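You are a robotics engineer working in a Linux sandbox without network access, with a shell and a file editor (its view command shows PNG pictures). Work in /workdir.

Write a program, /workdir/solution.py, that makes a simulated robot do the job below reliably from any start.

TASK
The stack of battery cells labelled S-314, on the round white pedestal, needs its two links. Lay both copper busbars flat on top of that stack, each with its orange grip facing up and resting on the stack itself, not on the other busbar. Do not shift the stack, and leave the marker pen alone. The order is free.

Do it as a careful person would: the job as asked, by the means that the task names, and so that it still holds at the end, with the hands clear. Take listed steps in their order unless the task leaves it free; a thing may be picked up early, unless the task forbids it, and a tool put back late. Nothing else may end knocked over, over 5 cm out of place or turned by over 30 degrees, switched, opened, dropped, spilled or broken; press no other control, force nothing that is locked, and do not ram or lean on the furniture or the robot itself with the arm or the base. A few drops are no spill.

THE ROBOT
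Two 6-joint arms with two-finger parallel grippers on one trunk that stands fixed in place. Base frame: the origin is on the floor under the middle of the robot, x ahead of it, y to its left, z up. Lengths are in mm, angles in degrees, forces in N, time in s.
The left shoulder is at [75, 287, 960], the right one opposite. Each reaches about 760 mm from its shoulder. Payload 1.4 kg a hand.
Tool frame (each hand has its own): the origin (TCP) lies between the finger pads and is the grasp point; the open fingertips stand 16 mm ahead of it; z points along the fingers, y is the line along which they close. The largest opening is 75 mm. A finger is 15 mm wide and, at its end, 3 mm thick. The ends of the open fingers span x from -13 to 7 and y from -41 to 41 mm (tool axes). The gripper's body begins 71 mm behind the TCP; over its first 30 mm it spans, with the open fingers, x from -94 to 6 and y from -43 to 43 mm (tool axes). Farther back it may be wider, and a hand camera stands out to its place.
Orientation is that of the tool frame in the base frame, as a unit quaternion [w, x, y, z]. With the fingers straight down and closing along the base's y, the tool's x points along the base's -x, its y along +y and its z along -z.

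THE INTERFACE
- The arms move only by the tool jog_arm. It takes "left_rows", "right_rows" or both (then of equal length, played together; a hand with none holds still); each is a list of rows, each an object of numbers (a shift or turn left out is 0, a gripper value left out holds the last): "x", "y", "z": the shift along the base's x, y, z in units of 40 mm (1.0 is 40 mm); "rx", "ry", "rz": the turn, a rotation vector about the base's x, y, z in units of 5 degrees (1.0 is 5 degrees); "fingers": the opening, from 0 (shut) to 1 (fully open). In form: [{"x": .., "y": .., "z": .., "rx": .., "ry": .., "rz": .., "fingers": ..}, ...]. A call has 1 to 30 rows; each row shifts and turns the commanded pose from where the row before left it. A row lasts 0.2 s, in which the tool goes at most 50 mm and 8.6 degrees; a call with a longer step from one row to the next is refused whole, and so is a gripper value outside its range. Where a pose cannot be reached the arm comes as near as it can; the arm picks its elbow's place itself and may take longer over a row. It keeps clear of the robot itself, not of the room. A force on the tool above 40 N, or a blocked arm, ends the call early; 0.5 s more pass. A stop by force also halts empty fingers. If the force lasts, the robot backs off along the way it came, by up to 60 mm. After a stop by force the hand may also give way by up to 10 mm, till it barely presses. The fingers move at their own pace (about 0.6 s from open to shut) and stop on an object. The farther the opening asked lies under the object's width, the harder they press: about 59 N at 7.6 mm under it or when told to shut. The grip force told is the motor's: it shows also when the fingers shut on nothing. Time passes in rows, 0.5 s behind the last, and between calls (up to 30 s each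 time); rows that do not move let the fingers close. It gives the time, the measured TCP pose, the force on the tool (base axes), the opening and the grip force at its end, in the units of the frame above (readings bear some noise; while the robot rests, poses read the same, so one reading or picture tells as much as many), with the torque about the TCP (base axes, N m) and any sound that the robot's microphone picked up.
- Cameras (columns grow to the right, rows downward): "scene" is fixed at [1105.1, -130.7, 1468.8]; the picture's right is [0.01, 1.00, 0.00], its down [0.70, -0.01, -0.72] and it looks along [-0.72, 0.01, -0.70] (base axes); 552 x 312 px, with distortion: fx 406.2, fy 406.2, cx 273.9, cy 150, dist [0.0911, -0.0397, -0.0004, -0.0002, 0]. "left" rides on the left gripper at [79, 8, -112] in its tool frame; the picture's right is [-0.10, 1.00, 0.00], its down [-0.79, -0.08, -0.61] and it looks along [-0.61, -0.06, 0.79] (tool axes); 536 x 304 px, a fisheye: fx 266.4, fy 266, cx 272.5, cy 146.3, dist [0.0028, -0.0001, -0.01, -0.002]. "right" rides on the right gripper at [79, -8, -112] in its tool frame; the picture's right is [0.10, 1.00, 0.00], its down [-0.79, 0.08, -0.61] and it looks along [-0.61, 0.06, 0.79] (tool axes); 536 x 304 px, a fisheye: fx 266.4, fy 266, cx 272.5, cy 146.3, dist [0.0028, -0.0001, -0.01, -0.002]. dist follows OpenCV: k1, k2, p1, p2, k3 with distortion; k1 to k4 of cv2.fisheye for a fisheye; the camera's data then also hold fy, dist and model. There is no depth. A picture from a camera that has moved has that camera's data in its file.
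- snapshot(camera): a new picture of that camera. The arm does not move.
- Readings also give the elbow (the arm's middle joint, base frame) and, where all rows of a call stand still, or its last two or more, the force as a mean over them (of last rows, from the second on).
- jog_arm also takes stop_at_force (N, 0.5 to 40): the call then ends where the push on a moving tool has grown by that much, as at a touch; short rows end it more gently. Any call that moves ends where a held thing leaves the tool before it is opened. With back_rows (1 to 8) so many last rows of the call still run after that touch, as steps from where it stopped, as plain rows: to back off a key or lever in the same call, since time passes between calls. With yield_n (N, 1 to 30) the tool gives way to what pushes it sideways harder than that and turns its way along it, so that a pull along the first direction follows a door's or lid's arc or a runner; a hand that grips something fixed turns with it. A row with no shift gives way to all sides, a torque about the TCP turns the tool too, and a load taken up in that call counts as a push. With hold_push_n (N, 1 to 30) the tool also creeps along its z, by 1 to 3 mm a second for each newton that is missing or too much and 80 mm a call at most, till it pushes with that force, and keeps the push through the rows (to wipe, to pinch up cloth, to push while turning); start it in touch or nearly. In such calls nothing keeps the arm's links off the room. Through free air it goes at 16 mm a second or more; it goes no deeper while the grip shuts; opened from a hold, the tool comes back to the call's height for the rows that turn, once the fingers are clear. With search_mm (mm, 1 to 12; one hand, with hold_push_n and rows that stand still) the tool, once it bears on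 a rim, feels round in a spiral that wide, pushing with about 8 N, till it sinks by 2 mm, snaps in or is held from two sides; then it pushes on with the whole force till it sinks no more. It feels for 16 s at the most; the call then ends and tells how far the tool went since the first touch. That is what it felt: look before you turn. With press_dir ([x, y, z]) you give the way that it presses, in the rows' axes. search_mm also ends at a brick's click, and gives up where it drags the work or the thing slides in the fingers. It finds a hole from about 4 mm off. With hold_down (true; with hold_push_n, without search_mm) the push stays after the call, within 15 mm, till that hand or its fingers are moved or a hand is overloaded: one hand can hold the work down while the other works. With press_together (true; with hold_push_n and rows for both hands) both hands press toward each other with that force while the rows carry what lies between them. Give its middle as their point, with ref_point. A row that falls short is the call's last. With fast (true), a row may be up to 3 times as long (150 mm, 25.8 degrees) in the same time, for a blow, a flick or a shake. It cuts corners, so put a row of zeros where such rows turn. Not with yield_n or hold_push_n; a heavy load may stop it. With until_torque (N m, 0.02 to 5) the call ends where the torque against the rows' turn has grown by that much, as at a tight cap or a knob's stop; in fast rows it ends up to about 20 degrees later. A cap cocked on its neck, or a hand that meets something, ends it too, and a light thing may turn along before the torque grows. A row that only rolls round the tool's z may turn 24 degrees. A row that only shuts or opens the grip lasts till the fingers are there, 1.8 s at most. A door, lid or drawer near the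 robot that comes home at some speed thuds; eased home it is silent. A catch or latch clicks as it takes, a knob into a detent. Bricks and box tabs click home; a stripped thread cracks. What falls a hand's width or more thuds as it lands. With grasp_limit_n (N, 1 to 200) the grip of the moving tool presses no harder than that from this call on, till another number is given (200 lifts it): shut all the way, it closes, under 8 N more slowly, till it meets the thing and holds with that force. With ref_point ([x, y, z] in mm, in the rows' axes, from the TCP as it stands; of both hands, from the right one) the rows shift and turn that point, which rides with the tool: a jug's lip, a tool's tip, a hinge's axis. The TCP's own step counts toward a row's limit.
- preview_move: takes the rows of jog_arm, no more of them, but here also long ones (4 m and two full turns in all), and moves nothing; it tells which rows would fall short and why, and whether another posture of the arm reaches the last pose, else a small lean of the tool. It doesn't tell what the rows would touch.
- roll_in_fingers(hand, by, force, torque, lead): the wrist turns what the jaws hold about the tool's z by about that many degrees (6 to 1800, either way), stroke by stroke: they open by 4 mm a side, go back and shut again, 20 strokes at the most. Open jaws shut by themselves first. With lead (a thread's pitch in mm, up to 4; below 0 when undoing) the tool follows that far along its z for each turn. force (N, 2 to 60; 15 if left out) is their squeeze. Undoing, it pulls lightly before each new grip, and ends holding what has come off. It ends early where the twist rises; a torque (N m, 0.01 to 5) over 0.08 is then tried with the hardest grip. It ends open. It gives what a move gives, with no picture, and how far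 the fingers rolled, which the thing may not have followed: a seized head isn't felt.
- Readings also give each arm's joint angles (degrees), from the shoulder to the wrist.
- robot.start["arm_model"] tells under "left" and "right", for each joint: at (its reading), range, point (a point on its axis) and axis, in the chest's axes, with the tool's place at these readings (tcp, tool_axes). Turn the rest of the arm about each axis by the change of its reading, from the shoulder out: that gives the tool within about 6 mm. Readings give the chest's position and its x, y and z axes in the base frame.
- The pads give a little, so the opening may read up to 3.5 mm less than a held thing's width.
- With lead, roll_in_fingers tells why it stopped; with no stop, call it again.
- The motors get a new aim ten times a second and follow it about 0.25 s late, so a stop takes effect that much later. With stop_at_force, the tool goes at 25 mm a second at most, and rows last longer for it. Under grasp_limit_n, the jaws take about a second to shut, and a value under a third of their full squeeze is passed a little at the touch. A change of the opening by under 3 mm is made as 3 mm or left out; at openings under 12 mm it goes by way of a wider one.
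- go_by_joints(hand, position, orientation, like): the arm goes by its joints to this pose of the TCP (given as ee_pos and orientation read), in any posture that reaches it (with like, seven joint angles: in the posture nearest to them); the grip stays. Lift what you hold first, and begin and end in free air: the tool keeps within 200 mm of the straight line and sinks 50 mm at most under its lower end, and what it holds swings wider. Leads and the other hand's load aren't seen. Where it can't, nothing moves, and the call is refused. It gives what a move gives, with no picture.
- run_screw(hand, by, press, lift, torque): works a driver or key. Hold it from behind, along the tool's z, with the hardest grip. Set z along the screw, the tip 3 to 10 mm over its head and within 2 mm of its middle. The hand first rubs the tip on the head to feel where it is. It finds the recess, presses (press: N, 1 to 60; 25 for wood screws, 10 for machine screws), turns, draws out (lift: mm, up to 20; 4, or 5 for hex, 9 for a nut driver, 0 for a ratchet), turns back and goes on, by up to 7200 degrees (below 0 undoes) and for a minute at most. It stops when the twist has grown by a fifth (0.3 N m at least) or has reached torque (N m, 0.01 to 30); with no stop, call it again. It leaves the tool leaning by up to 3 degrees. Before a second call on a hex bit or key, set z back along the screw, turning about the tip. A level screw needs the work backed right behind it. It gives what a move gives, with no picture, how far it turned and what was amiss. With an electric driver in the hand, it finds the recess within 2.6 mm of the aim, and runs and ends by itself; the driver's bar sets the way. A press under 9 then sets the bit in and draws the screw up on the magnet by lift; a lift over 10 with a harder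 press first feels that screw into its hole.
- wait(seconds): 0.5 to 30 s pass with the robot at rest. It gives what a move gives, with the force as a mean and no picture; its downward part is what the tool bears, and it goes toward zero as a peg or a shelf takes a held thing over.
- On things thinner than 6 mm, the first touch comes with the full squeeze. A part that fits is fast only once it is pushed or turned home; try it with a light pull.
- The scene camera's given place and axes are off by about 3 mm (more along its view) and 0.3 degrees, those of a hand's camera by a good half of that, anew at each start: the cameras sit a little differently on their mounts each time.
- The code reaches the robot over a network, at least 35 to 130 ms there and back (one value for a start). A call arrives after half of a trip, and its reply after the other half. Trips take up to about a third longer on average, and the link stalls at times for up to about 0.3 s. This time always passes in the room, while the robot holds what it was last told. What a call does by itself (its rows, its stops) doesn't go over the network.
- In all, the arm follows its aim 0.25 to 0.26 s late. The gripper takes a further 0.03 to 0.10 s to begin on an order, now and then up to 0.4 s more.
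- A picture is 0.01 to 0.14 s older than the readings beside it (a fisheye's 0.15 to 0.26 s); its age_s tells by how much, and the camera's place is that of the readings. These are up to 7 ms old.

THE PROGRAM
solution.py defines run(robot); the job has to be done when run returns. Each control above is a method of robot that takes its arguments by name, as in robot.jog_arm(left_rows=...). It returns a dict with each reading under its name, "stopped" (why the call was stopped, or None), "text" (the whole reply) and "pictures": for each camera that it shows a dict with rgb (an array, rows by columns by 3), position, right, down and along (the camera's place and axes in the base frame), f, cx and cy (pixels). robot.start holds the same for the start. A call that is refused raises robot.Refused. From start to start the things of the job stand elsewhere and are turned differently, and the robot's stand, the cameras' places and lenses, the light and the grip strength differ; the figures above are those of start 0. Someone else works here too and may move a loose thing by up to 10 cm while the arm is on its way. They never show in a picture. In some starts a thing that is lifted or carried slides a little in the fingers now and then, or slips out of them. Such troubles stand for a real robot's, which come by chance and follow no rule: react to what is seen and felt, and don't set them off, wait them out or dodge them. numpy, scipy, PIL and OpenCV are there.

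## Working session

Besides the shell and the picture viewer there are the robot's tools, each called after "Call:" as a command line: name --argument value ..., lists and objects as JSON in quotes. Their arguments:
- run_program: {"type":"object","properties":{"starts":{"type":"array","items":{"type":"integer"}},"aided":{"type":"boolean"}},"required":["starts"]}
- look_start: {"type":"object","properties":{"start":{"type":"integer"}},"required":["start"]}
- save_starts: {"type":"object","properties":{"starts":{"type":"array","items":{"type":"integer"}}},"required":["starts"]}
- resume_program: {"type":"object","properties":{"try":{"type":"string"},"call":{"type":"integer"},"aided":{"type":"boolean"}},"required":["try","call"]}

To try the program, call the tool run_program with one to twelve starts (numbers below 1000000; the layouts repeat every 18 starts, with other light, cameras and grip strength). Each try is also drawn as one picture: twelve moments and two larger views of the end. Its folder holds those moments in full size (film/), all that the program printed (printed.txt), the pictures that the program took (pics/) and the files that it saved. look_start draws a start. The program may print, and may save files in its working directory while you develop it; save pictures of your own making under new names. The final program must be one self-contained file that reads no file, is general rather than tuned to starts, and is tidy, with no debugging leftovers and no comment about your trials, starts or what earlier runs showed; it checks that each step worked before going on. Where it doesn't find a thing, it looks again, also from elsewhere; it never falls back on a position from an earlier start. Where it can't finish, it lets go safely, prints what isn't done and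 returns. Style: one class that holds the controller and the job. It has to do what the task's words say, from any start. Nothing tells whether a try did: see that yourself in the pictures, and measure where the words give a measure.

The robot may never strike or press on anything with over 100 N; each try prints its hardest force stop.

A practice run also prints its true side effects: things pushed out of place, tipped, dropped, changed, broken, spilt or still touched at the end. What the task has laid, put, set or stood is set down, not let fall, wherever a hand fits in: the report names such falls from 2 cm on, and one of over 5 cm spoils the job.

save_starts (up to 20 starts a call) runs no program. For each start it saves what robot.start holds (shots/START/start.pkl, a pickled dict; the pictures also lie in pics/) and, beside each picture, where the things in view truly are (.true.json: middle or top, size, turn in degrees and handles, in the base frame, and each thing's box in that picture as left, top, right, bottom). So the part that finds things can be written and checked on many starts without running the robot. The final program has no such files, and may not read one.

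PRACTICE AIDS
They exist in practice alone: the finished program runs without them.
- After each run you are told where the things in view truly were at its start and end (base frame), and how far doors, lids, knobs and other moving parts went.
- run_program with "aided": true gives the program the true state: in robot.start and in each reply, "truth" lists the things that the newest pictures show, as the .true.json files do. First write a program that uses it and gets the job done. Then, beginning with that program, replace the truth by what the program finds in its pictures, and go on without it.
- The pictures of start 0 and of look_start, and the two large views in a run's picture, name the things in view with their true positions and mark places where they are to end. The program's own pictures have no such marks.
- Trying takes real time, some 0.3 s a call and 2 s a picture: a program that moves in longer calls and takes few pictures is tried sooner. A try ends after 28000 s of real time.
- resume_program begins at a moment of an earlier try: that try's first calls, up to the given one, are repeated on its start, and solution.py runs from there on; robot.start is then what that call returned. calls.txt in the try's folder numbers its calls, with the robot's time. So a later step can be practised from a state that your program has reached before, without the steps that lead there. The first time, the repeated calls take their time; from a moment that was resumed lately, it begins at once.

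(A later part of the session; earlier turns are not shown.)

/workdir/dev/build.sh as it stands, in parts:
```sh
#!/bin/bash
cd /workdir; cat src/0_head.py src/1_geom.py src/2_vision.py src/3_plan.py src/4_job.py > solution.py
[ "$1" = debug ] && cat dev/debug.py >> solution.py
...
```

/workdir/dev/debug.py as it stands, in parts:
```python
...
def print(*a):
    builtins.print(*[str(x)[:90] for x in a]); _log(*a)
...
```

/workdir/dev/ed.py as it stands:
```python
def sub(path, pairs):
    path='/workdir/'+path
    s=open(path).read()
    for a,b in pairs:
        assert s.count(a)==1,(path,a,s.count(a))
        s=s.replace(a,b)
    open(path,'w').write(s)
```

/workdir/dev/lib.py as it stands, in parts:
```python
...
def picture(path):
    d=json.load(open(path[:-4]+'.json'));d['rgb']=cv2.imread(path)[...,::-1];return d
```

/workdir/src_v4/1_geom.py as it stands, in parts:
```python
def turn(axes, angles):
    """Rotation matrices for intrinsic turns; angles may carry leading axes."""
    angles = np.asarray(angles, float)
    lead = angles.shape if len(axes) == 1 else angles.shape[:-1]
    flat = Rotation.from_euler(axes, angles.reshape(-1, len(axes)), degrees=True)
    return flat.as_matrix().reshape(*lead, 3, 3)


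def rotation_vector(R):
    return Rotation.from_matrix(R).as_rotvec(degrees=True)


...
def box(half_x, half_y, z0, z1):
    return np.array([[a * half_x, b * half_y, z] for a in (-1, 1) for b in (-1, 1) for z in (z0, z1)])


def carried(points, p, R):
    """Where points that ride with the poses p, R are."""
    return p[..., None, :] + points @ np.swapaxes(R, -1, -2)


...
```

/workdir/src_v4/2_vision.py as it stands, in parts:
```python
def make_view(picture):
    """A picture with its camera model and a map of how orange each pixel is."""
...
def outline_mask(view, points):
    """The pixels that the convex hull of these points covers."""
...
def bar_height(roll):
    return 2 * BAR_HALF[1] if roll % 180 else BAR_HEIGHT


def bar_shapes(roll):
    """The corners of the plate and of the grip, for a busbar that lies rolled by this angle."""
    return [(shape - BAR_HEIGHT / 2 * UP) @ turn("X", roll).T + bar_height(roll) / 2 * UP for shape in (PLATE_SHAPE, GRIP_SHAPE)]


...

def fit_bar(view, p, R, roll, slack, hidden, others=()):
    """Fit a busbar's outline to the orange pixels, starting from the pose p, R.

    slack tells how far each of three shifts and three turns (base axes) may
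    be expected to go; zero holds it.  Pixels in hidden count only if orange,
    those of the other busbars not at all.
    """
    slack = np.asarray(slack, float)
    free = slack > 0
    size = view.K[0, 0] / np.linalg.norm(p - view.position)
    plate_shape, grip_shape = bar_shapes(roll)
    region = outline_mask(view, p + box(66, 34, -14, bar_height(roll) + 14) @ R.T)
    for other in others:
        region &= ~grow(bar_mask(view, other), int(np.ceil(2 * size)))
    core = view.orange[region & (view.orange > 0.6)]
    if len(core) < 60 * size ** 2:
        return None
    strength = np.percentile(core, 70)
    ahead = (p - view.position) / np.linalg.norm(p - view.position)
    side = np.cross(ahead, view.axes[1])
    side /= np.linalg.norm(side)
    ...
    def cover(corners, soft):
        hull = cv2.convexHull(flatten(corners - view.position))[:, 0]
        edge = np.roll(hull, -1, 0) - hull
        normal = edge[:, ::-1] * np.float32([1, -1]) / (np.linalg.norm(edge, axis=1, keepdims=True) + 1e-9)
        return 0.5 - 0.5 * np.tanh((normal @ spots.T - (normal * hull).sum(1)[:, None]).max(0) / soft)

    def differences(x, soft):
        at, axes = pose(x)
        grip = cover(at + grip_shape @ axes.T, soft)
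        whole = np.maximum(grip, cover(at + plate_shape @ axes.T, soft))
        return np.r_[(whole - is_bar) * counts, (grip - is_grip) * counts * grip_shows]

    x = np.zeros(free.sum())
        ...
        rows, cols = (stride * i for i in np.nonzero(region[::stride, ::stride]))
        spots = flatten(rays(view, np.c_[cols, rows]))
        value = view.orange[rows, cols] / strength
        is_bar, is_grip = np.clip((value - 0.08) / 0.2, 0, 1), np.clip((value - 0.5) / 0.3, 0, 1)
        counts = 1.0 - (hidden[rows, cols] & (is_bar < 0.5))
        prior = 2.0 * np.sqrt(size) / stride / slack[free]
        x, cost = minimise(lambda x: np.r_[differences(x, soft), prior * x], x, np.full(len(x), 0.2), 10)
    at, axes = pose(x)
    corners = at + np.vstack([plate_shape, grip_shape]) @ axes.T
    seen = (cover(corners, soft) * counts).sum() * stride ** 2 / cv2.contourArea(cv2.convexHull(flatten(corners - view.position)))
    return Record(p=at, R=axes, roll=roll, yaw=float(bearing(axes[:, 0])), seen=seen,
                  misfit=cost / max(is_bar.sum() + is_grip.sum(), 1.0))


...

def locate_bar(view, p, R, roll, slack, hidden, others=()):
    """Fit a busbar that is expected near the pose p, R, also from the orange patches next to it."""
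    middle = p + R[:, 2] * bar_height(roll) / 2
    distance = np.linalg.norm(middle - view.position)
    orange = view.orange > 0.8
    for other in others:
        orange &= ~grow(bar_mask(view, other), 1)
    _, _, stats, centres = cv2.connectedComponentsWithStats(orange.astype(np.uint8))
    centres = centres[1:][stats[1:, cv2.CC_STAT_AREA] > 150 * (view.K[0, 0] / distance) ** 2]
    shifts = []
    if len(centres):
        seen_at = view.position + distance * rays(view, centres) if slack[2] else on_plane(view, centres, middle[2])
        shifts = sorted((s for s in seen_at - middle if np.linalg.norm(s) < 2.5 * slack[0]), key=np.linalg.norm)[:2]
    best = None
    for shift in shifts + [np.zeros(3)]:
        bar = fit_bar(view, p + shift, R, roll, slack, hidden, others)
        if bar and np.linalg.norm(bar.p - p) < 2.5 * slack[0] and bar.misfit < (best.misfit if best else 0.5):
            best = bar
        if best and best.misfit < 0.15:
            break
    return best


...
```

```bash
cd /workdir && cut -c1-230 runs/031_start77/log.txt | head -90
```

```text
6 survey stack [799.5 -57.9] y-134 [515.7  36.6 770. ] y59 r0 m0.06 s1.13 | [681.1  41.8 770. ] y22 r0 m0.08 s1.16 [670 50 777 y23 t0] [508 44 777 y-121 t0]
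6 choose_grasp left ends=True cost 14 head 329 tilt 45 layer right [670 50 777 y23 t0] [508 44 777 y-121 t0]
12 sight d[ -3.9  11.4 -13.5] E[-2.1  5.5  1.3] miss[-48.1  -8.9  52.8] r0 m0.20 str318 [670 50 777 y23 t0] [508 44 777 y-121 t0]
15 sight d[-2.6 12.  -9.7] E[-2.7  5.9  0.5] miss[-11.3  -2.2  20.9] r0 m0.14 str370 [670 50 777 y23 t0] [508 44 777 y-121 t0]
20 touch_down err [ 1.  -2.8  0.3] str378 [670 50 777 y23 t0] [508 43 777 y-120 t0]
20 sight d[-1.9 10.9 -8.2] E[-2.6  4.3  1.2] miss[ 1.7 -0.4  0.1] r0 m0.22 str377 [670 50 777 y23 t0] [508 43 777 y-120 t0]
24 check_hold [ 7.8  2.8 18.5] rot[-1.8 -2.2  2. ] w42.8 [670 50 777 y23 t0] [506 46 808 y-120 t1]
26 check_hold [ 8.   3.3 18.8] rot[-2.   1.1  1.6] w42.8 [670 50 777 y23 t0] [544 32 808 y-96 t2]
26 hover [556.  36. 770.] y264 tilt 43 cost 12 err [-2.2  1.8 -5.3] [670 50 777 y23 t0] [544 32 808 y-96 t2]
33 touch_down err [-1.8  2.  -0.2] str412 [670 50 777 y23 t0] [544 32 778 y-96 t3]
35 let_go  [670 50 777 y23 t0] [544 32 777 y-96 t0]
41 survey stack [799.5 -57.9] y-134 [553.1  24.4 770. ] y85 r0 m0.07 s1.12 | [681.1  41.8 770. ] y22 r0 m0.08 s1.16 [670 50 777 y23 t0] [544 32 777 y-96 t0]
41 choose_grasp right ends=True cost 4 head 355 tilt 45 layer right [670 50 777 y23 t0] [544 32 777 y-96 t0]
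48 sight d[-1.9  1.4 -5.7] E[-2.7  4.1  0.4] miss[-53.6  -2.5  42.8] r0 m0.08 str431 [670 50 777 y23 t0] [544 32 777 y-96 t0]
51 sight d[-1.5  1.5 -4.1] E[-2.8  4.5 -0.3] miss[-12.6  -0.8  19.2] r0 m0.07 str475 [670 50 777 y23 t0] [544 32 777 y-96 t0]
54 touch_down err [0.3 0.8 3.8] str481 [670 50 777 y23 t0] [546 33 777 y-97 t0]
54 sight d[ 0.7  4.  -3.4] E[-2.7  3.4 -0.5] miss[-2.4 -1.   3.9] r0 m0.12 str482 [670 50 777 y23 t0] [546 33 777 y-97 t0]
58 check_hold [ 9.3  0.2 21.3] rot[-2.5 -2.   1.6] w42.8 [670 50 777 y23 t0] [544 30 807 y-96 t1]
64 check_hold [ 9.4  0.4 20.2] rot[-1.5 -1.6  2. ] w42.8 [670 50 777 y23 t0] [772 -68 906 y-56 t40]
64 hover [789.4 -65.3 861. ] y-54 tilt 82 cost 25 err [-2.2 -1.2 -8.3] [670 50 777 y23 t0] [772 -68 906 y-56 t40]
71 touch_down err [-2.5  1.  -4.9] str508 [670 50 777 y23 t0] [772 -67 875 y-55 t42]
71 measure_held ok seen 0.80 m0.05 err [ 1.2 -0.8] 1 [670 50 777 y23 t0] [772 -67 875 y-55 t42]
   correct 9.3 [ -0.4 -10.8] off [ 0.9 13.6  0.1] 0.6 tilt 82.0
74 check_hold [ 9.7  0.1 20. ] rot[-1.1 -1.4  2.2] w42.8 [670 50 777 y23 t0] [771 -62 905 y-54 t41]
74 hover [787.4 -66.8 861. ] y-54 tilt 82 cost 29 err [-1.9 -0.8 -5. ] [670 50 777 y23 t0] [771 -62 905 y-54 t41]
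80 touch_down err [-0.9  0.   0.1] str509 [670 50 777 y23 t0] [772 -60 875 y-54 t41]
80 measure_held ok seen 0.79 m0.06 err [ 0.7 -1.1] 0 [670 50 777 y23 t0] [772 -60 875 y-54 t41]
   correct 2.0 [ 1.  -2.6] off [-0.1 16.2  0.2] 0.6 tilt 82.0
83 let_go  [670 50 777 y23 t0] [776 -58 868 y-54 t0]
STAGED as fallen
91 survey stack [800.5 -58.9] y-134 [788.9 -68.  863.5] y127 r0 m0.04 s1.12 mg12 way[ 10.5 -29.9 -35.1] laid=True | [681.1  41.9 770. ] y22 r0 m0.08 s1.16 [670 50 777 y23 t0] [776 -58 868 y-54 t0]
91 choose_grasp right ends=True cost 84 head 385 tilt 82 layer right [670 50 777 y23 t0] [776 -58 868 y-54 t0]
99 sight d[ -1.6   9.1 -14.5] E[-2.7  3.9 -2. ] miss[-122.2   -7.1   59.8] r0 m0.05 str488 [670 50 777 y23 t0] [776 -58 868 y-54 t0]
108 touch_down err [-0.1 -0.4 -0.6] str505 [670 50 777 y23 t0] [776 -58 868 y-54 t0]
112 check_hold [ 5.4  0.  25.9] rot[-0.2 25.7  7.7] w42.8 [670 50 777 y23 t0] [778 -55 893 y-66 t1]
114 check_hold [-0.1 -0.4 31. ] rot[ 4.1 15.8 11. ] w42.8 [670 50 777 y23 t0] [770 -57 888 y-49 t4]
117 check_hold [ 4.5 -0.6 26.2] rot[ 2.5 23.7  9.7] w42.8 [670 50 777 y23 t0] [766 -60 889 y-45 t7]
117 hover [790.4 -66.3 861. ] y-54 tilt 82 cost 22 err [ -6.3  -3.8 -11.3] [670 50 777 y23 t0] [766 -60 889 y-45 t7]
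124 touch_down err [-0.7 -0.4  9. ] str510 [670 50 777 y23 t0] [773 -60 874 y-47 t7]
124 measure_held ok seen 0.99 m0.12 err [ 2.3 -3.2] 1 [670 50 777 y23 t0] [773 -60 874 y-47 t7]
   correct 9.7 [ 0.2 -7.1] off [-0.3 23.2  9.1] -7.4 tilt 82.0
131 touch_down err [-1.8 -0.3 -1.4] str502 [670 50 777 y23 t0] [772 -51 872 y-55 t5]
131 measure_held ok seen 0.93 m0.10 err [ 3.4 -2.7] 1 [670 50 777 y23 t0] [772 -51 872 y-55 t5]
   correct 2.3 [0.3 2.3] off [-0.6 20.9  7.7] -6.8 tilt 82.0
134 let_go  [670 50 777 y23 t0] [772 -51 868 y-55 t0]
141 survey stack [800.7 -59.2] y-134 [785.7 -62.1 863.5] y125 r0 m0.03 s1.12 mg5 way[ 11.3 -31.9 -35.9] laid=True | [681.1  41.9 770. ] y22 r0 m0.08 s1.16 [670 50 777 y23 t0] [772 -51 868 y-55 t0]
141 choose_grasp right ends=False cost 54 head 22 tilt 49 layer right [670 50 777 y23 t0] [772 -51 868 y-55 t0]
149 sight d[  2.8   7.4 -11. ] E[-1.2  0.3  1. ] miss[-57.5  -5.1  50.9] r0 m0.02 str451 [670 50 777 y23 t0] [772 -51 868 y-55 t0]
151 sight d[ 4.5 10.9 -8.3] E[-1.6  0.9  2.2] miss[-18.1  -1.6  14.1] r0 m0.02 str492 [670 50 777 y23 t0] [772 -51 868 y-55 t0]
155 touch_down err [-0.1  2.1  4.7] str504 [670 50 777 y23 t0] [772 -51 868 y-55 t0]
155 sight d[ 7.2 14.  -7.2] E[-0.9  0.5  1.9] miss[-4.5 -0.2  4.3] r0 m0.01 str501 [670 50 777 y23 t0] [772 -51 868 y-55 t0]
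158 check_hold [-15.    0.3  49.4] rot[-67.1   2.6 -60.5] w23.9 [666 47 803 y24 t1] [772 -51 868 y-55 t0]
162 check_hold [-13.7  -0.6  46.1] rot[-66.4   2.7 -60.5] w23.9 [563 -42 809 y71 t2] [772 -51 868 y-55 t0]
162 hover [576. -24. 770.] y72 tilt 49 cost 18 err [-4.8 -4.6 -3.7] [563 -42 809 y71 t2] [772 -51 868 y-55 t0]
168 touch_down err [ 1.2  1.6 -0.6] str431 [569 -37 777 y71 t1] [772 -51 868 y-55 t0]
171 let_go  [569 -37 777 y71 t0] [772 -51 868 y-55 t0]
177 survey stack [800.7 -59.2] y-134 [785.6 -62.1 863.5] y126 r0 m0.03 s1.12 mg5 way[ 11.4 -31.9 -35.9] laid=True | [578.4 -46.7 770. ] y72 r0 m0.07 s1.07 [569 -37 777 y71 t0] [772 -51 868 y-55 t0]
177 choose_grasp right ends=True cost 5 head 342 tilt 45 layer right [569 -37 777 y71 t0] [772 -51 868 y-55 t0]
183 sight d[-3.9  1.5 -5.1] E[-3.5  2.9 -0.4] miss[-49.7  -4.   43.6] r0 m0.07 str434 [569 -37 777 y71 t0] [772 -51 868 y-55 t0]
186 sight d[-4.1  3.2 -3.7] E[-3.5  3.3 -0.3] miss[-12.6  -1.7  18.6] r0 m0.10 str471 [569 -37 777 y71 t0] [772 -51 868 y-55 t0]
190 touch_down err [3.  4.6 3.5] str476 [572 -36 777 y72 t0] [772 -51 868 y-55 t0]
190 sight d[-1.5  6.2 -3.2] E[-3.4  2.7  0.4] miss[-0.8  3.   4. ] r0 m0.17 str476 [572 -36 777 y72 t0] [772 -51 868 y-55 t0]
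193 check_hold [10.6 -0.1 20.8] rot[-2.2  1.7  1.8] w42.8 [570 -37 807 y71 t1] [772 -51 868 y-55 t0]
199 check_hold [10.6  0.3 20.4] rot[-2.3  1.   1.8] w42.8 [740 -75 914 y123 t31] [772 -51 868 y-55 t0]
199 hover [756.7 -92.3 866. ] y-49 tilt 74 cost 12 err [-2.6  0.1 -8.7] [740 -75 914 y123 t31] [772 -51 868 y-55 t0]
206 touch_down err [-2.6 -0.8 -9. ] str486 [740 -76 879 y123 t32] [772 -51 868 y-55 t0]
206 measure_held ok seen 0.73 m0.08 err [-1.3  3.7] -0 [740 -76 879 y123 t32] [772 -51 868 y-55 t0]
   correct 12.2 [-1.5 10. ] off [ 0.9 10.9 -1.3] 1.5 tilt 74.0
213 touch_down err [-1.9  0.7  0.9] str494 [742 -87 879 y131 t33] [772 -51 868 y-55 t0]
213 measure_held ok seen 0.78 m0.06 err [ 1.4 -2.1] -3 [742 -87 879 y131 t33] [772 -51 868 y-55 t0]
   correct 6.9 [ 3.1 -6.7] off [-2.2 17.6 -0.4] 4.6 tilt 74.0
220 touch_down err [-3.   1.2 -0.5] str497 [738 -80 879 y134 t32] [772 -51 868 y-55 t0]
220 measure_held ok seen 0.80 m0.05 err [ 1.3 -2.8] -4 [738 -80 879 y134 t32] [772 -51 868 y-55 t0]
   correct 1.7 [-1.1 -0.3] off [-1.1 17.9 -0.9] 5.9 tilt 74.0
224 let_go  [740 -78 873 y136 t0] [772 -51 868 y-55 t0]
STAGED as fallen
231 survey stack [799.9 -57.7] y-135 [758.7 -94.  863.5] y138 r0 m0.06 s1.08 mg6 way[-24.8  10.3 -20.3] laid=True | [785.6 -62.1 863.5] y125 r0 m0.03 s1.12 mg6 way[ 11.2 -31.3 -35.8] laid=True [740 -78 873 y136 t0] [772 -51 868 y-
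231 choose_grasp right ends=True cost 50 head 408 tilt 82 layer right [740 -78 873 y136 t0] [772 -51 868 y-55 t0]
238 sight d[-7.2 19.  -7.6] E[-1.5 -4.9 -2. ] miss[-104.5    7.5   77.7] r0 m0.06 str492 [740 -78 873 y136 t0] [772 -51 868 y-55 t0]
245 touch_down err [-4.1 -3.2  7. ] str472 [741 -78 873 y136 t0] [772 -51 868 y-55 t0]
250 touch_down err [-3.5 -2.   5.9] str472 [741 -78 873 y136 t0] [772 -51 868 y-55 t0]
Setback: the fingers did not close on the grip.
259 survey stack [800.7 -58.2] y-134 [786.  -61.9 863.5] y126 r0 m0.03 s1.10 mg6 way[ 11.3 -31.6 -35.9] laid=True | [749.1 -70.8 863.5] y116 r0 m0.03 s1.07 mg-15 way[-27.7   0.5 -10.5] laid=False [730 -56 873 y116 t0] [772 -51 868
259 choose_grasp right ends=True cost 31 head 386 tilt 78 layer right [730 -56 873 y116 t0] [772 -51 868 y-55 t0]
266 sight d[-12.6   8.7  -3.4] E[-8.  -8.4 -9.5] miss[-48.7 -30.   76.3] r0 m0.14 str492 [730 -56 873 y116 t0] [772 -51 868 y-55 t0]
275 touch_down err [-1.4  1.3 -2.9] str427 [730 -56 873 y116 t0] [772 -51 868 y-55 t0]
Setback: the fingers did not close on the grip.
284 survey stack [800.8 -58.2] y-134 [786.2 -61.8 863.5] y126 r0 m0.03 s1.10 mg6 way[ 11.7 -31.7 -36.4] laid=True | [749.2 -70.8 863.5] y116 r0 m0.03 s1.07 mg-15 way[-27.8   0.5 -10.5] laid=False [730 -56 873 y116 t0] [772 -51 868
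284 choose_grasp right ends=True cost 51 head 386 tilt 78 layer right [730 -56 873 y116 t0] [772 -51 868 y-55 t0]
291 sight d[-11.6   9.6  -3.9] E[-7.4 -7.9 -9.3] miss[-52.7 -28.4  70.7] r0 m0.14 str492 [730 -56 873 y116 t0] [772 -51 868 y-55 t0]
```

```bash
cd /workdir && cut -c1-200 runs/031_start62/log.txt | sed -n 90,200p; ls runs/031_start62 | head -20
```

```text
Setback: stopped in row 6 (right hand): the held thing left the tool; the commanded pose is now the measured one.
270 survey stack [761.  -74.5] y-141 [525.7 -27.7 770. ] y42 r0 m0.09 s1.01 | [632. -73. 770.] y141 r0 m0.08 s1.00 [630 -70 777 y-40 t0] [520 -28 777 y-138 t180]
270 choose_grasp right ends=False cost 14 head 42 tilt 45 layer right [630 -70 777 y-40 t0] [520 -28 777 y-138 t180]
276 sight d[ 7.2 13.9  6.1] E[ 0.8 -0.4 -0.8] miss[-64.1  -7.9  39.2] r0 m0.03 str338 [630 -70 777 y-40 t0] [520 -28 777 y-138 t180]
278 sight d[ 4.2 12.3  5.4] E[-1.9 -3.8  0.3] miss[-9.5  0.6 20.9] r0 m0.07 str381 [630 -70 777 y-40 t0] [520 -28 777 y-138 t180]
281 touch_down err [-2.2 -2.   0.6] str369 [630 -70 777 y-40 t0] [520 -28 777 y-138 t180]
281 sight d[ 8.9 16.1  3. ] E[-4.9 -3.2  0.7] miss[-12.3   0.9   3.1] r0 m0.13 str367 [630 -70 777 y-40 t0] [520 -28 777 y-138 t180]
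283 sight d[ 6.6 14.2  5.8] E[-5.3 -3.4  0.3] miss[-10.5  -1.8  20. ] r0 m0.09 str367 [630 -70 777 y-40 t0] [520 -28 777 y-138 t180]
286 touch_down err [-0.  -0.7  2.5] str371 [630 -70 777 y-40 t0] [520 -28 777 y-138 t180]
286 sight d[ 8.2 14.9  3.5] E[-9.  -3.4  1.8] miss[-5.   1.3  4.9] r0 m0.14 str371 [630 -70 777 y-40 t0] [520 -28 777 y-138 t180]
289 check_hold [ 8.5  3.6 15.9] rot[-77.5  -4.7 -48.1] w24.5 [630 -70 777 y-40 t0] [515 -29 809 y-139 t177]
292 check_hold [10.3  2.2 11.2] rot[-76.   -4.6 -46.8] w24.1 [630 -70 777 y-40 t0] [519 -27 810 y-108 t167]
292 hover [524. -12. 770.] y72 tilt 49 cost 17 err [-3.6 -7.7 -4.2] [630 -70 777 y-40 t0] [519 -27 810 y-108 t167]
298 touch_down err [ 1.4 -1.   1.1] str380 [630 -70 777 y-40 t0] [525 -21 780 y-106 t166]
301 let_go  [630 -70 777 y-40 t0] [522 -21 777 y-106 t180]
306 survey stack [761.  -74.6] y-141 [526.7 -19.3 770. ] y74 r0 m0.10 s1.01 | [632. -73. 770.] y141 r0 m0.08 s1.00 [630 -70 777 y-40 t0] [522 -21 777 y-106 t180]
306 choose_grasp right ends=True cost 6 head 344 tilt 45 layer right [630 -70 777 y-40 t0] [522 -21 777 y-106 t180]
313 sight d[-0.  -0.6 -1.9] E[ 1.3  2.4 -0.7] miss[-52.1   1.2  42.4] r180 m0.06 str415 [630 -70 777 y-40 t0] [522 -21 777 y-106 t180]
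Setback: the busbar lies another way up than it seemed from afar.
319 survey stack [761.  -74.5] y-141 [526.7 -19.3 770. ] y-106 r180 m0.10 s1.01 | [632. -73. 770.] y141 r0 m0.08 s1.00 [630 -70 777 y-40 t0] [522 -21 777 y-106 t180]
319 choose_grasp right ends=False cost 29 head 74 tilt 45 layer right [630 -70 777 y-40 t0] [522 -21 777 y-106 t180]
325 sight d[-2.7  5.1  4.1] E[-0.6 -1.8  0.7] miss[-55.1  -2.5  43.3] r180 m0.03 str389 [630 -70 777 y-40 t0] [522 -21 777 y-106 t180]
327 sight d[-2.4 11.   3.2] E[-1.  -2.2  1.2] miss[-17.6  -1.1  21.6] r180 m0.03 str399 [630 -70 777 y-40 t0] [522 -21 777 y-106 t180]
330 touch_down err [1.1 1.9 4.1] str401 [630 -70 777 y-40 t0] [522 -21 777 y-106 t180]
330 sight d[-4.4  7.6 -2. ] E[ -4.1 -10.8  -0.5] miss[ 5.  -3.  11.9] r180 m0.14 str402 [630 -70 777 y-40 t0] [522 -21 777 y-106 t180]
332 sight d[-1.7 11.6 -1.6] E[ -0.8 -12.6   0.4] miss[-14.5   1.3  27. ] r180 m0.14 str358 [630 -70 777 y-40 t0] [522 -21 777 y-106 t180]
336 touch_down err [ 5.6 -6.2 17.1] str372 [630 -70 777 y-40 t0] [522 -21 777 y-106 t180]
336 sight d[-4.1 13.9  3.2] E[-0.1 -9.1  5. ] miss[-12.8  -6.6   9. ] r180 m0.13 str374 [630 -70 777 y-40 t0] [522 -21 777 y-106 t180]
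337 sight d[-3.6 19.6 -3. ] E[ -1.9 -14.    2.2] miss[-11.4  -2.7  31.3] r180 m0.23 str393 [630 -70 777 y-40 t0] [522 -21 777 y-106 t180]
341 touch_down err [12.1 -6.3 20. ] str370 [630 -70 777 y-40 t0] [522 -21 777 y-106 t180]
341 sight d[-3.4 21.9  0.7] E[  1.  -11.7   2.8] miss[-12.4 -13.2  14.8] r180 m0.17 str372 [630 -70 777 y-40 t0] [522 -21 777 y-106 t180]
Setback: the fingers did not get round the grip.
346 survey stack [761.  -74.5] y-141 [526.7 -19.3 770. ] y-106 r180 m0.10 s1.01 | [632. -73. 770.] y141 r0 m0.08 s1.00 [630 -70 777 y-40 t0] [522 -21 777 y-106 t180]
346 choose_grasp left ends=False cost 37 head 321 tilt 49 layer right [630 -70 777 y-40 t0] [522 -21 777 y-106 t180]
354 sight d[ 10.3 -10.8   6.5] E[ 1.5 -4.2 -3.3] miss[-54.9  -1.3  37.4] r0 m0.02 str440 [630 -70 777 y-40 t0] [522 -21 777 y-106 t180]
356 sight d[  7.1 -11.7   7.8] E[ 3.1 -4.9 -2.2] miss[-7.7  7.  11.8] r0 m0.01 str470 [630 -70 777 y-40 t0] [522 -21 777 y-106 t180]
359 touch_down err [ 15.  -10.1   6.6] str472 [630 -70 777 y-40 t0] [522 -21 777 y-107 t180]
359 sight d[ 5.  -9.3  8.5] E[ 2.5 -3.6 -3.3] miss[19.1  1.9  4.1] r0 m0.03 str484 [630 -70 777 y-40 t0] [522 -21 777 y-107 t180]
361 sight d[10.8 -9.8  8.5] E[ 2.5 -4.8 -3.2] miss[-9.3 -5.5 21.4] r0 m0.01 str471 [630 -70 777 y-40 t0] [522 -21 777 y-107 t180]
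365 touch_down err [ 17.8 -16.1   5. ] str474 
365 sight d[ 4.7 -9.   8.3] E[ 2.3 -3.7 -3.1] miss[25.8  3.4  2.3] r0 m0.02 str491 
366 sight d[  9.7 -10.8   8.6] E[ 2.2 -4.7 -3.3] miss[-11.7  -2.9  18.3] r0 m0.01 str469 [630 -70 777 y-40 t0] [524 -23 777 y-113 t180]
370 touch_down err [ 19.5 -14.3   4.9] str475 [630 -70 777 y-40 t0] [524 -23 777 y-113 t180]
370 sight d[ 4.9 -8.5  8.1] E[ 2.2 -3.9 -3.1] miss[26.5  4.3  2.4] r0 m0.10 str490 [630 -70 777 y-40 t0] [524 -23 777 y-113 t180]
Setback: the fingers did not get round the grip.
378 survey stack [761.  -74.6] y-141 [529.5 -22.7 770. ] y65 r0 m0.09 s1.01 | [631.9 -73.  770. ] y141 r0 m0.08 s1.00 
378 choose_grasp right ends=True cost 9 head 335 tilt 45 layer right 
385 sight d[-1.6  0.8 -2.5] E[ 1.3  2.9 -1.7] miss[-54.1  -2.3  41.3] r180 m0.05 str441 
Setback: the busbar lies another way up than it seemed from afar.
391 survey stack [761.  -74.6] y-141 [529.5 -22.7 770. ] y-115 r180 m0.09 s1.01 | [632.  -73.1 770. ] y141 r0 m0.08 s1.00 
391 choose_grasp right ends=False cost 27 head 65 tilt 45 layer right 
397 sight d[-2.   7.2  2.8] E[-0.7 -1.3  0.8] miss[-56.6  -3.   43.6] r180 m0.03 str363 
399 sight d[-1. 14.  1.] E[-1.1 -2.2  0.4] miss[-19.2  -0.2  23.2] r180 m0.04 str378 
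403 touch_down err [ 0.7 -1.7  6.4] str382 
403 sight d[-1.7 16.5 -5.1] E[  1.5 -12.6  -2.5] miss[-2.8 -4.2 18.1] r180 m0.14 str382 
404 sight d[ 4.2 19.   3.1] E[-0.5 -7.7  0.2] miss[-20.5   6.   12. ] r180 m0.12 str343 
408 touch_down err [ 1.3 -5.7  9. ] str373 
408 sight d[-2.1 14.1 -2.1] E[  2.5 -11.7   0.1] miss[ 1.6 -6.8 13.3] r180 m0.10 str372 
409 sight d[ 2.1 20.3 -0.2] E[  3.5 -10.9  -0.8] miss[-19.6   1.1  22.4] r180 m0.11 str355 
413 touch_down err [11.9 -3.1 16.3] str369 
413 sight d[-6.3  7.5  2.2] E[ 7.1 -7.9  3. ] miss[ 12.4 -13.7   8.6] r180 m0.14 str373 
Setback: the fingers did not get round the grip.
419 survey stack [761.  -74.6] y-141 [529.5 -22.7 770. ] y-115 r180 m0.09 s1.01 | [632. -73. 770.] y141 r0 m0.08 s1.00 
419 choose_grasp right ends=False cost 47 head 65 tilt 45 layer right 
425 sight d[-2.2  5.4  3.5] E[-0.7 -1.   1. ] miss[-54.7  -4.7  40.6] r180 m0.02 str363 
427 sight d[-1.7 12.3  1.6] E[-0.4 -1.8  0.8] miss[-18.2  -2.6  22.9] r180 m0.03 str380 
431 touch_down err [ 1.1 -1.6  4.8] str385 
431 sight d[-2.  16.2 -5. ] E[  2.9 -12.7  -2. ] miss[-3.8 -4.5 17.6] r180 m0.15 str385 
432 sight d[ 3.2 18.2  2.6] E[ 2.2 -8.1 -0.6] miss[-18.8   4.7  13.2] r180 m0.11 str348 
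436 touch_down err [ 5.8 -1.9  9.3] str376 
436 sight d[-2.9 14.4 -2.2] E[  5.3 -11.9  -0.1] miss[ 5.6 -9.4 13.3] r180 m0.09 str376 
437 sight d[ 2.1 20.7  0.5] E[  4.5 -10.5  -0.7] miss[-20.3   1.2  22.1] r180 m0.10 str360 
441 touch_down err [ 8.3 -6.2 16.1] str373 
441 sight d[-2.8 15.9  1.5] E[ 4.1 -8.7  4.3] miss[ -0.2 -11.   11.3] r180 m0.14 str372 
Setback: the fingers did not get round the grip.
447 survey stack [761.  -74.6] y-141 [529.5 -22.7 770. ] y-115 r180 m0.09 s1.01 | [632. -73. 770.] y141 r0 m0.08 s1.00 
447 choose_grasp right ends=True cost 47 head 411 tilt 45 layer right 
454 sight d[ 3.8 10.   3.6] E[1.5 3.6 0.5] miss[-65.2  -4.2  33.6] r0 m0.05 str436 
456 sight d[ 2.4 12.   1.8] E[2.1 4.1 1.4] miss[-12.3  -1.1  24.7] r0 m0.04 str491 
460 touch_down err [-7.9 -6.5 12.3] str497 
460 sight d[ 2.9 11.6  2.3] E[2.2 3.6 1.7] miss[-11.4   2.3  11.6] r0 m0.05 str495 
461 sight d[3.8 8.8 3.2] E[1.9 3.6 0.9] miss[-11.6   4.6  18.9] r0 m0.05 str489 
465 touch_down err [-6.4  0.3 17.8] str494 
465 sight d[ 2.3 11.3  2.6] E[2.  4.  1.2] miss[-7.2  2.6 18.6] r0 m0.04 str495 
466 sight d[3.7 9.  3.6] E[1.8 3.8 0.8] miss[-10.    3.4  18. ] r0 m0.04 str492 
469 touch_down err [-6.8 -2.  16.2] str495 
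469 sight d[ 3.1 11.   2.3] E[1.8 3.8 0.8] miss[-9.5  2.6 17.4] r0 m0.05 str496 
Setback: the fingers did not get round the grip.
Not done: 2 of the two busbars not seen lying on the stack (the fingers did not get round the grip).
calls.txt
cmd.txt
film
film.png
log.txt
pics
printed.txt
solution.py
```

```bash
cd /workdir && awk '$1>=454 && $1<=470' runs/031_start62/cmd.txt | cut -c1-220; grep -i -E "pen|marker" runs/031_start62/printed.txt | head; ls runs/031_start62/pics | tail -12
```

```text
454 move/travel/come_near/approach/take right p [ 596.6 -120.3  829.9] lead [-2.7  1.6 -6.8] q [13.2 48.3 78.5 14.9 25.5 28.7] qa-q [ 0.7  0.1 -0. ] F [0.1, 0.0, 1.4] 
456 move/approach/take/step/work right p [626.9 -75.  816.4] lead [-1.7 -0.3 -6.6] q [17.3 64.  49.9 31.1 22.7 26.4] qa-q [ 0.5  0.2 -0.2] F [-7.0, -2.3, 1.0] 
458 move/touch_down/approach/take right p [625.6 -71.2 805.3] lead [  3.    6.8 -19.5] q [17.7 67.5 44.8 34.6 22.7 25.9] qa-q [ 2.8 -0.8 -2.7] F [-13.7, -4.9, 5.5] 
459 move/lift/touch_down/approach right p [625.6 -72.  804.5] lead [ -4.7   2.6 -15.8] q [17.6 67.  46.  33.7 22.5 25.8] qa-q [ 1.8 -0.3 -0.1] F [-6.9, -2.9, 4.8] 
460 touch_down/approach/take/step right p [624.8 -72.9 804. ] lead [0.8 0.9 0.5] q [17.6 66.8 46.5 33.6 22.3 25.9] qa-q [ 0.2 -0.5  0.1] F [1.3, 0.1, 0.0] 
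461 move/approach/take/step/work right p [623.7 -74.4 812.1] lead [ 4.8 -1.6 11. ] q [17.3 63.8 51.2 30.4 23.5 27.1] qa-q [-0.9 -0.2 -0.3] F [6.8, 2.0, -1.0] 
463 move/touch_down/approach/take right p [627.4 -70.  808.5] lead [  6.9  -0.2 -19.9] q [17.5 66.2 47.2 32.  23.5 26. ] qa-q [ 2.8 -0.7 -2.9] F [-8.0, -2.7, 6.1] 
464 move/lift/touch_down/approach right p [626.9 -69.7 808.8] lead [ -2.6  -1.9 -17.2] q [17.6 66.3 46.8 32.5 23.4 25.9] qa-q [ 1.2  1.3 -1.6] F [2.7, 0.1, 5.1] 
465 touch_down/approach/take/step right p [626.8 -69.6 810.9] lead [ 0.1 -0.1 -2.1] q [17.6 66.  47.1 32.4 23.3 25.7] qa-q [ 0.4 -0.3  0.1] F [1.1, -0.9, 1.2] 
466 move/approach/take/step/work right p [625.5 -73.6 811.5] lead [ 3.  -2.4 11.7] q [17.3 64.8 49.3 31.4 23.3 26.7] qa-q [-1.7  1.2 -0.9] F [7.7, 2.0, -1.6] 
467 move/touch_down/approach/take right p [627.9 -70.8 808.7] lead [  5.9   1.8 -19.8] q [17.6 67.  45.3 33.7 22.9 25.8] qa-q [ 2.1  1.  -4.3] F [-14.0, -5.7, 5.9] 
468 move/lift/touch_down/approach right p [627.1 -70.4 809.3] lead [ -2.6  -1.2 -17.6] q [17.6 66.7 45.9 33.4 22.8 25.4] qa-q [ 1.7  0.3 -0.8] F [-0.2, -0.5, 3.2] 
469 touch_down/approach/take/step right p [626.2 -71.6 809.6] lead [ 0.9  1.2 -0.3] q [17.5 66.7 45.6 34.1 22.9 25.5] qa-q [-0.1  0.3 -0.7] F [-2.3, -0.7, -0.6] 
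353_right.json
353_right.png
357_right.json
357_right.png
359_right.json
359_right.png
363_right.json
363_right.png
365_right.json
365_right.png
369_right.json
369_right.png
```

```bash
cd /workdir && cat dev/pics.py dev/mont.py dev/crop.py dev/lib.py; python3 dev/pics.py 031_start77 236 240 right; python3 dev/pics.py 031_start77 264 268 right; python3 dev/pics.py 031_start77 97 100 right
```

```text
import glob,os,re,sys
d='/workdir/runs/'+sys.argv[1]
calls=[float(l.split()[1]) for l in open(d+'/calls.txt') if re.match(r'\d+ [\d.]+ s snapshot',l)]
pics=[p for p in sorted(glob.glob(d+'/pics/*.png')) if not os.path.basename(p).startswith('000')]
kind=sys.argv[4] if len(sys.argv)>4 else 't.png'
print(' '.join(p for p,t in zip(pics,calls) if float(sys.argv[2])<=t<=float(sys.argv[3]) and kind in p))
import sys,cv2,numpy as np,glob
def mont(files,out,cols=3,scale=1):
    ims=[]
    for f in files:
        im=cv2.imread(f);c=np.zeros((312,552,3),np.uint8);h,w=min(312,im.shape[0]),min(552,im.shape[1]);c[:h,:w]=im[:h,:w]
        c=cv2.resize(c,None,fx=scale,fy=scale,interpolation=cv2.INTER_CUBIC)
        cv2.putText(c,f.split('/')[-1][:-4],(5,14),0,0.45,(0,0,255),1);ims.append(c)
    while len(ims)%cols: ims.append(np.zeros_like(ims[0]))
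    cv2.imwrite(out,np.vstack([np.hstack(ims[i:i+cols]) for i in range(0,len(ims),cols)]))
if __name__=='__main__':
    mont(sys.argv[3:],'/workdir/m0.png',int(sys.argv[1]),float(sys.argv[2]))
exec(open('/workdir/dev/lib.py').read())
# usage: crop.py cols  path x y z ...   zoomed crops round a point -> m0.png
a=sys.argv[2:]; cols=int(sys.argv[1]); ims=[]
for i in range(0,len(a),4):
    v=make_view(picture(a[i])); p=np.array(list(map(float,a[i+1:i+4])))
    half=int(max(20,75*v.K[0,0]/np.linalg.norm(p-v.position))); c=np.round(project(v,p[None])[0]).astype(int)
    big=cv2.copyMakeBorder(v.rgb[...,::-1].copy(),400,400,400,400,0)
    im=cv2.resize(big[c[1]+400-half*3//4:c[1]+400+half*3//4,c[0]+400-half:c[0]+400+half],(440,330),interpolation=cv2.INTER_CUBIC)
    cv2.putText(im,a[i][5:-4].replace('/pics',''),(5,14),0,0.5,(0,255,0),1);ims.append(im)
while len(ims)%cols: ims.append(0*ims[0])
cv2.imwrite('/workdir/m0.png',np.vstack([np.hstack(ims[i:i+cols]) for i in range(0,len(ims),cols)]))
import sys,pickle,json,time,os
for n in ('0_head','1_geom','2_vision','3_plan','4_job'):
    if os.path.exists(f'/workdir/src/{n}.py'): exec(compile(open(f'/workdir/src/{n}.py').read(),n,'exec'))
np.set_printoptions(precision=1,suppress=True,linewidth=200)
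def start(s): return pickle.load(open(f'/workdir/shots/{s}/start.pkl','rb'))
def truth(s): return json.load(open(f'/workdir/shots/{s}/pics/000_scene.true.json'))['things']
def picture(path):
    d=json.load(open(path[:-4]+'.json'));d['rgb']=cv2.imread(path)[...,::-1];return d
/workdir/runs/031_start77/pics/189_right.png
/workdir/runs/031_start77/pics/205_right.png
/workdir/runs/031_start77/pics/081_right.png
```

```bash
cd /workdir && python3 dev/mont.py 2 1.6 runs/031_start77/pics/081_right.png runs/031_start77/pics/189_right.png runs/031_start77/pics/205_right.png runs/031_start77/pics/203_scene.png 2>&1 || ls runs/031_start77/pics | sed -n 100,140p
```

```text
[ WARN:0@0.059] global loadsave.cpp:275 findDecoder imread_('runs/031_start77/pics/203_scene.png'): can't open/read file: check file path/integrity
Traceback (most recent call last):
  File "/workdir/dev/mont.py", line 11, in <module>
    mont(sys.argv[3:],'/workdir/m0.png',int(sys.argv[1]),float(sys.argv[2]))
    ~~~~^^^^^^^^^^^^^^^^^^^^^^^^^^^^^^^^^^^^^^^^^^^^^^^^^^^^^^^^^^^^^^^^^^^^
  File "/workdir/dev/mont.py", line 5, in mont
    im=cv2.imread(f);c=np.zeros((312,552,3),np.uint8);h,w=min(312,im.shape[0]),min(552,im.shape[1]);c[:h,:w]=im[:h,:w]
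                                                                  ^^^^^^^^
AttributeError: 'NoneType' object has no attribute 'shape'
167_scene.png
174_scene.json
174_scene.png
181_scene.json
181_scene.png
186_scene.json
186_scene.png
188_scene.json
188_scene.png
189_right.json
189_right.png
202_scene.json
202_scene.png
204_scene.json
204_scene.png
205_right.json
205_right.png
216_scene.json
216_scene.png
218_scene.json
218_scene.png
219_right.json
219_right.png
231_scene.json
231_scene.png
233_scene.json
233_scene.png
234_right.json
234_right.png
247_scene.json
247_scene.png
249_scene.json
249_scene.png
250_right.json
250_right.png
266_scene.json
266_scene.png
268_scene.json
268_scene.png
269_right.json
269_right.png
```

```bash
cd /workdir && python3 dev/mont.py 2 1.6 runs/031_start77/pics/081_right.png runs/031_start77/pics/189_right.png runs/031_start77/pics/205_right.png runs/031_start77/pics/204_scene.png && echo ok
```

```text
ok
```

View /workdir/m0.png

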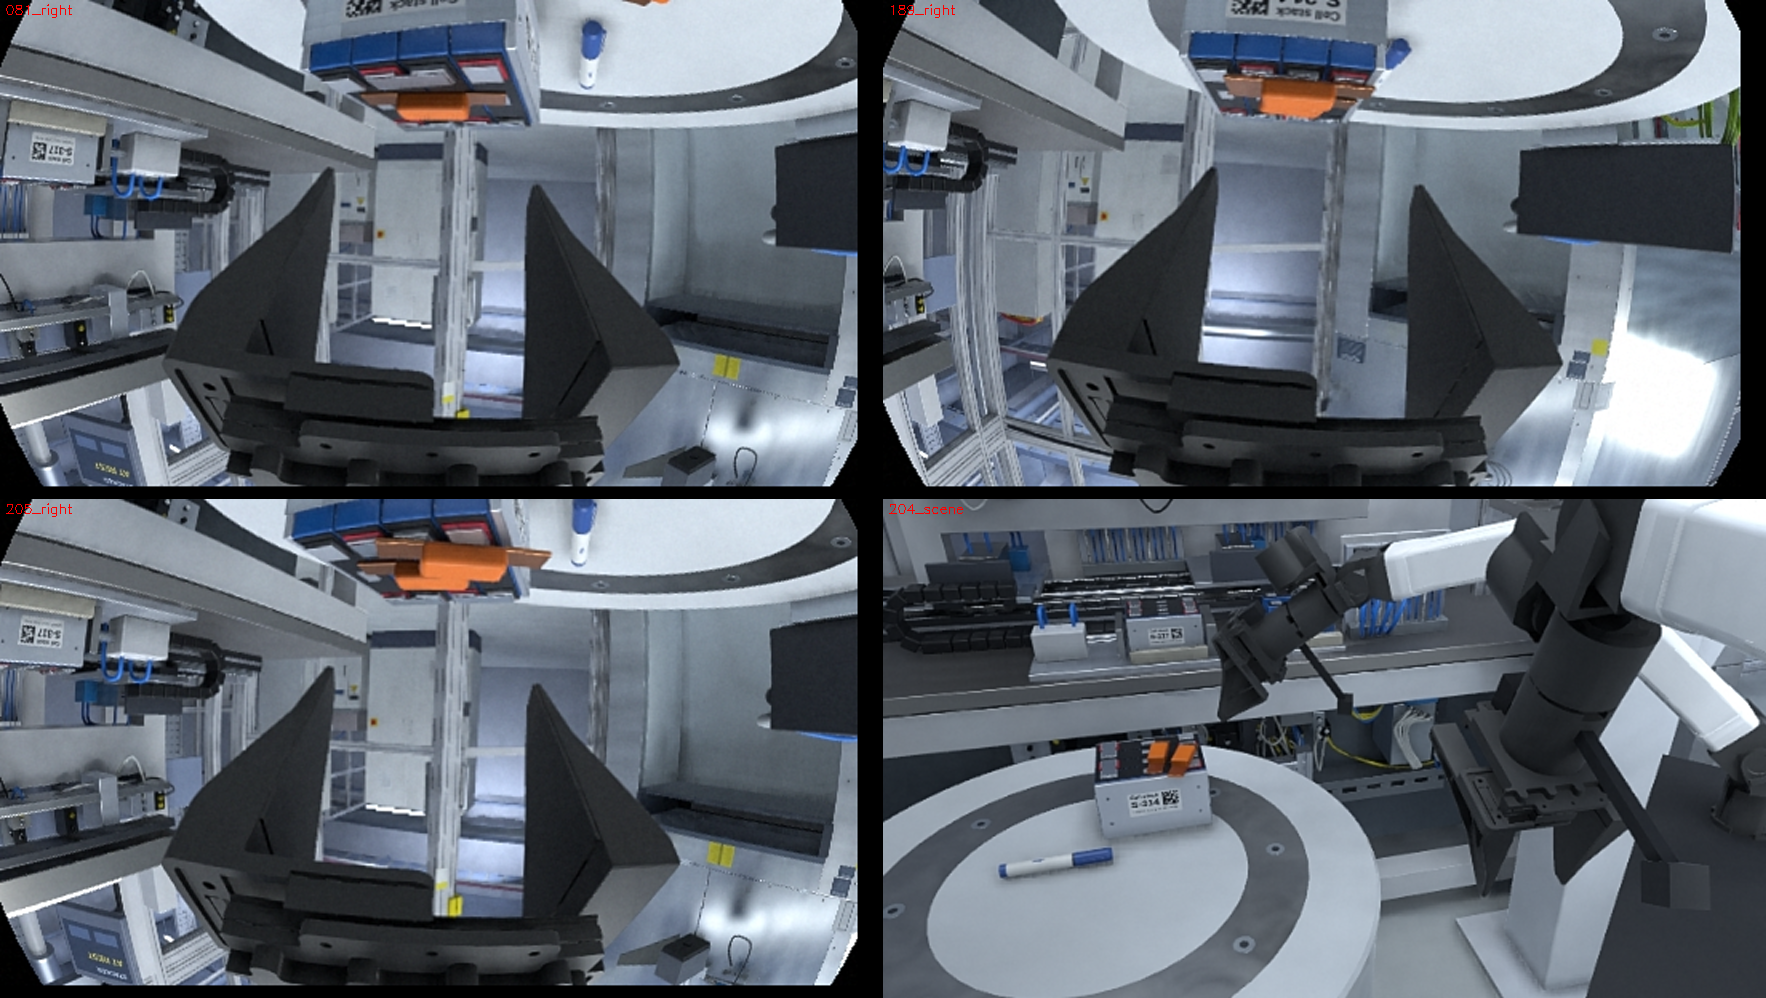

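```bash
cd /workdir && cat > /tmp/e.py <<'EOF'
exec(open('/workdir/dev/ed.py').read())
sub('src/2_vision.py',[
('''def fit_bar(view, p, R, roll, slack, hidden, others=()):''','''def fit_bar(view, p, R, roll, slack, hidden, others=(), beside=()):'''),
('''    those of the other busbars not at all.
    """''','''    those of the other busbars not at all.  The busbars in beside, given in
    this one's frame, are fitted along with it.
    """'''),
('''    plate_shape, grip_shape = bar_shapes(roll)
    region = outline_mask(view, p + box(66, 34, -14, bar_height(roll) + 14) @ R.T)
''','''    group = [Record(p=np.zeros(3), R=np.eye(3), roll=roll), *beside]
    plates, grips = zip(*([carried(shape, bar.p, bar.R) for shape in bar_shapes(bar.roll)] for bar in group))
    surround = np.vstack([carried(box(66, 34, -14, bar_height(bar.roll) + 14), bar.p, bar.R) for bar in group])
    region = outline_mask(view, carried(surround, p, R))
'''),
('''        grip = cover(at + grip_shape @ axes.T, soft)
        whole = np.maximum(grip, cover(at + plate_shape @ axes.T, soft))
        return np.r_[(whole - is_bar) * counts, (grip - is_grip) * counts * grip_shows]
''','''        plate, grip = (np.max([cover(at + shape @ axes.T, soft) for shape in shapes], 0) for shapes in (plates, grips))
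        return np.r_[(np.maximum(plate, grip) - is_bar) * counts, (grip - is_grip) * counts * grip_shows]
'''),
('''    corners = at + np.vstack([plate_shape, grip_shape]) @ axes.T''','''    corners = at + np.vstack([plates[0], grips[0]]) @ axes.T'''),
('''def locate_bar(view, p, R, roll, slack, hidden, others=()):''','''def locate_bar(view, p, R, roll, slack, hidden, others=(), beside=()):'''),
('''        bar = fit_bar(view, p + shift, R, roll, slack, hidden, others)''','''        bar = fit_bar(view, p + shift, R, roll, slack, hidden, others, beside)'''),
])
EOF
python3 /tmp/e.py && cat > dev/t9.py <<'EOF'
exec(open('/workdir/dev/lib.py').read())
import re,glob
def B(p,y): return Record(p=np.array(p),R=turn('Z',y),yaw=y,roll=0)
cases=[('081',B([788.9,-68,863.5],127-180),None),('189',B([758.7,-94,863.5],138-180),B([785.6,-62.1,863.5],125))]+[(n,B([749.1,-70.8,863.5],116-180),B([786,-61.9,863.5],126)) for n in ('205','219','234','250','269')]
for n,b,o in cases:
    v=make_view(picture(f'/workdir/runs/031_start77/pics/{n}_right.png')); v.covered=v.grey<0.3*v.level
    for mode in ('mask','group','group-t'):
        others=[o] if o and mode=='mask' else []
        beside=[Record(p=(o.p-b.p)@b.R,R=b.R.T@o.R,roll=0)] if o and mode!='mask' else []
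        r=locate_bar(v,b.p,b.R,0,(20,20,20,4,4,8) if mode!='group-t' else (20,20,20,1,1,2),v.covered,others,beside)
        print(n,mode,None if r is None else f"d{r.p-b.p} E{rotation_vector(r.R@b.R.T)@turn('Z',b.yaw+90)} m{r.misfit:.2f}")
EOF
python3 dev/t9.py; cut -c1-200 runs/031_start77/log.txt | sed -n 88,130p | grep survey
```

```text
081 mask d[ -1.5   9.1 -14.5] E[-1.9  4.3 -1.9] m0.05
081 group d[ -1.5   9.1 -14.5] E[-1.9  4.3 -1.9] m0.05
081 group-t d[  1.6  10.7 -15.6] E[-1.   1.1  0.6] m0.07
189 mask d[-7.2 19.  -7.6] E[-1.5 -4.9 -2. ] m0.06
189 group d[-9.8 15.7 -8.9] E[-1.9  7.6 -6.5] m0.06
189 group-t d[ -3.5  21.4 -11.9] E[-1.2  5.7 -4.6] m0.14
205 mask d[-12.1   9.1  -3.7] E[-7.8 -8.3 -9.4] m0.14
205 group d[-11.   11.   -7.8] E[-3.7  6.4 -7.4] m0.06
205 group-t d[-8.  12.  -9.2] E[-2.   4.7 -4.9] m0.11
219 mask d[-11.3   9.7  -3.9] E[-7.2 -7.7 -9.4] m0.14
219 group d[-11.1  11.   -7.5] E[-3.4  6.5 -7.1] m0.06
219 group-t d[-8.4 11.9 -8.8] E[-1.7  4.8 -5. ] m0.11
234 mask d[-9.  10.7 -4.2] E[-6.9 -7.6 -8.7] m0.14
234 group d[-8.2 12.1 -8. ] E[-3.4  6.4 -7.4] m0.07
234 group-t d[-6.  12.6 -8.9] E[-1.8  4.8 -5.1] m0.11
250 mask d[-7.4 12.1 -5. ] E[-5.7 -6.4 -6.9] m0.14
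250 group d[-8.  12.4 -7.8] E[-3.3  6.5 -7.3] m0.06
250 group-t d[-4.7 13.6 -9.2] E[-1.8  4.9 -5.2] m0.11
269 mask d[-7.8 12.1 -4.7] E[-5.9 -6.  -7.2] m0.14
269 group d[-8.5 12.5 -7.4] E[-3.3  6.7 -7.1] m0.06
269 group-t d[-5.  13.8 -8.9] E[-1.7  4.9 -4.9] m0.12
284 survey stack [800.8 -58.2] y-134 [786.2 -61.8 863.5] y126 r0 m0.03 s1.10 mg6 way[ 11.7 -31.7 -36.4] laid=True | [749.2 -70.8 863.5] y116 r0 m0.03 s1.07 mg-15 way[-27.8   0.5 -10.5] laid=False [730
310 survey stack [804.7 -56.7] y-135 [789.5 -60.8 863.5] y126 r0 m0.03 s1.11 mg6 way[ 11.6 -30.9 -36.3] laid=True | [752.3 -69.4 863.5] y115 r0 m0.03 s1.05 mg-15 way[-29.    1.5 -11.5] laid=False [733
338 survey stack [804.6 -56.7] y-135 [789.7 -60.8 863.5] y126 r0 m0.03 s1.11 mg6 way[ 11.5 -31.  -36.2] laid=True | [752.2 -69.4 863.5] y115 r0 m0.03 s1.05 mg-15 way[-28.7   1.5 -11.5] laid=False [733
370 survey stack [804.7 -56.7] y-135 [789.7 -60.8 863.5] y126 r0 m0.03 s1.11 mg6 way[ 11.5 -31.  -36.2] laid=True | [752.2 -69.4 863.5] y115 r0 m0.03 s1.06 mg-15 way[-28.8   1.5 -11.5] laid=False [733
```

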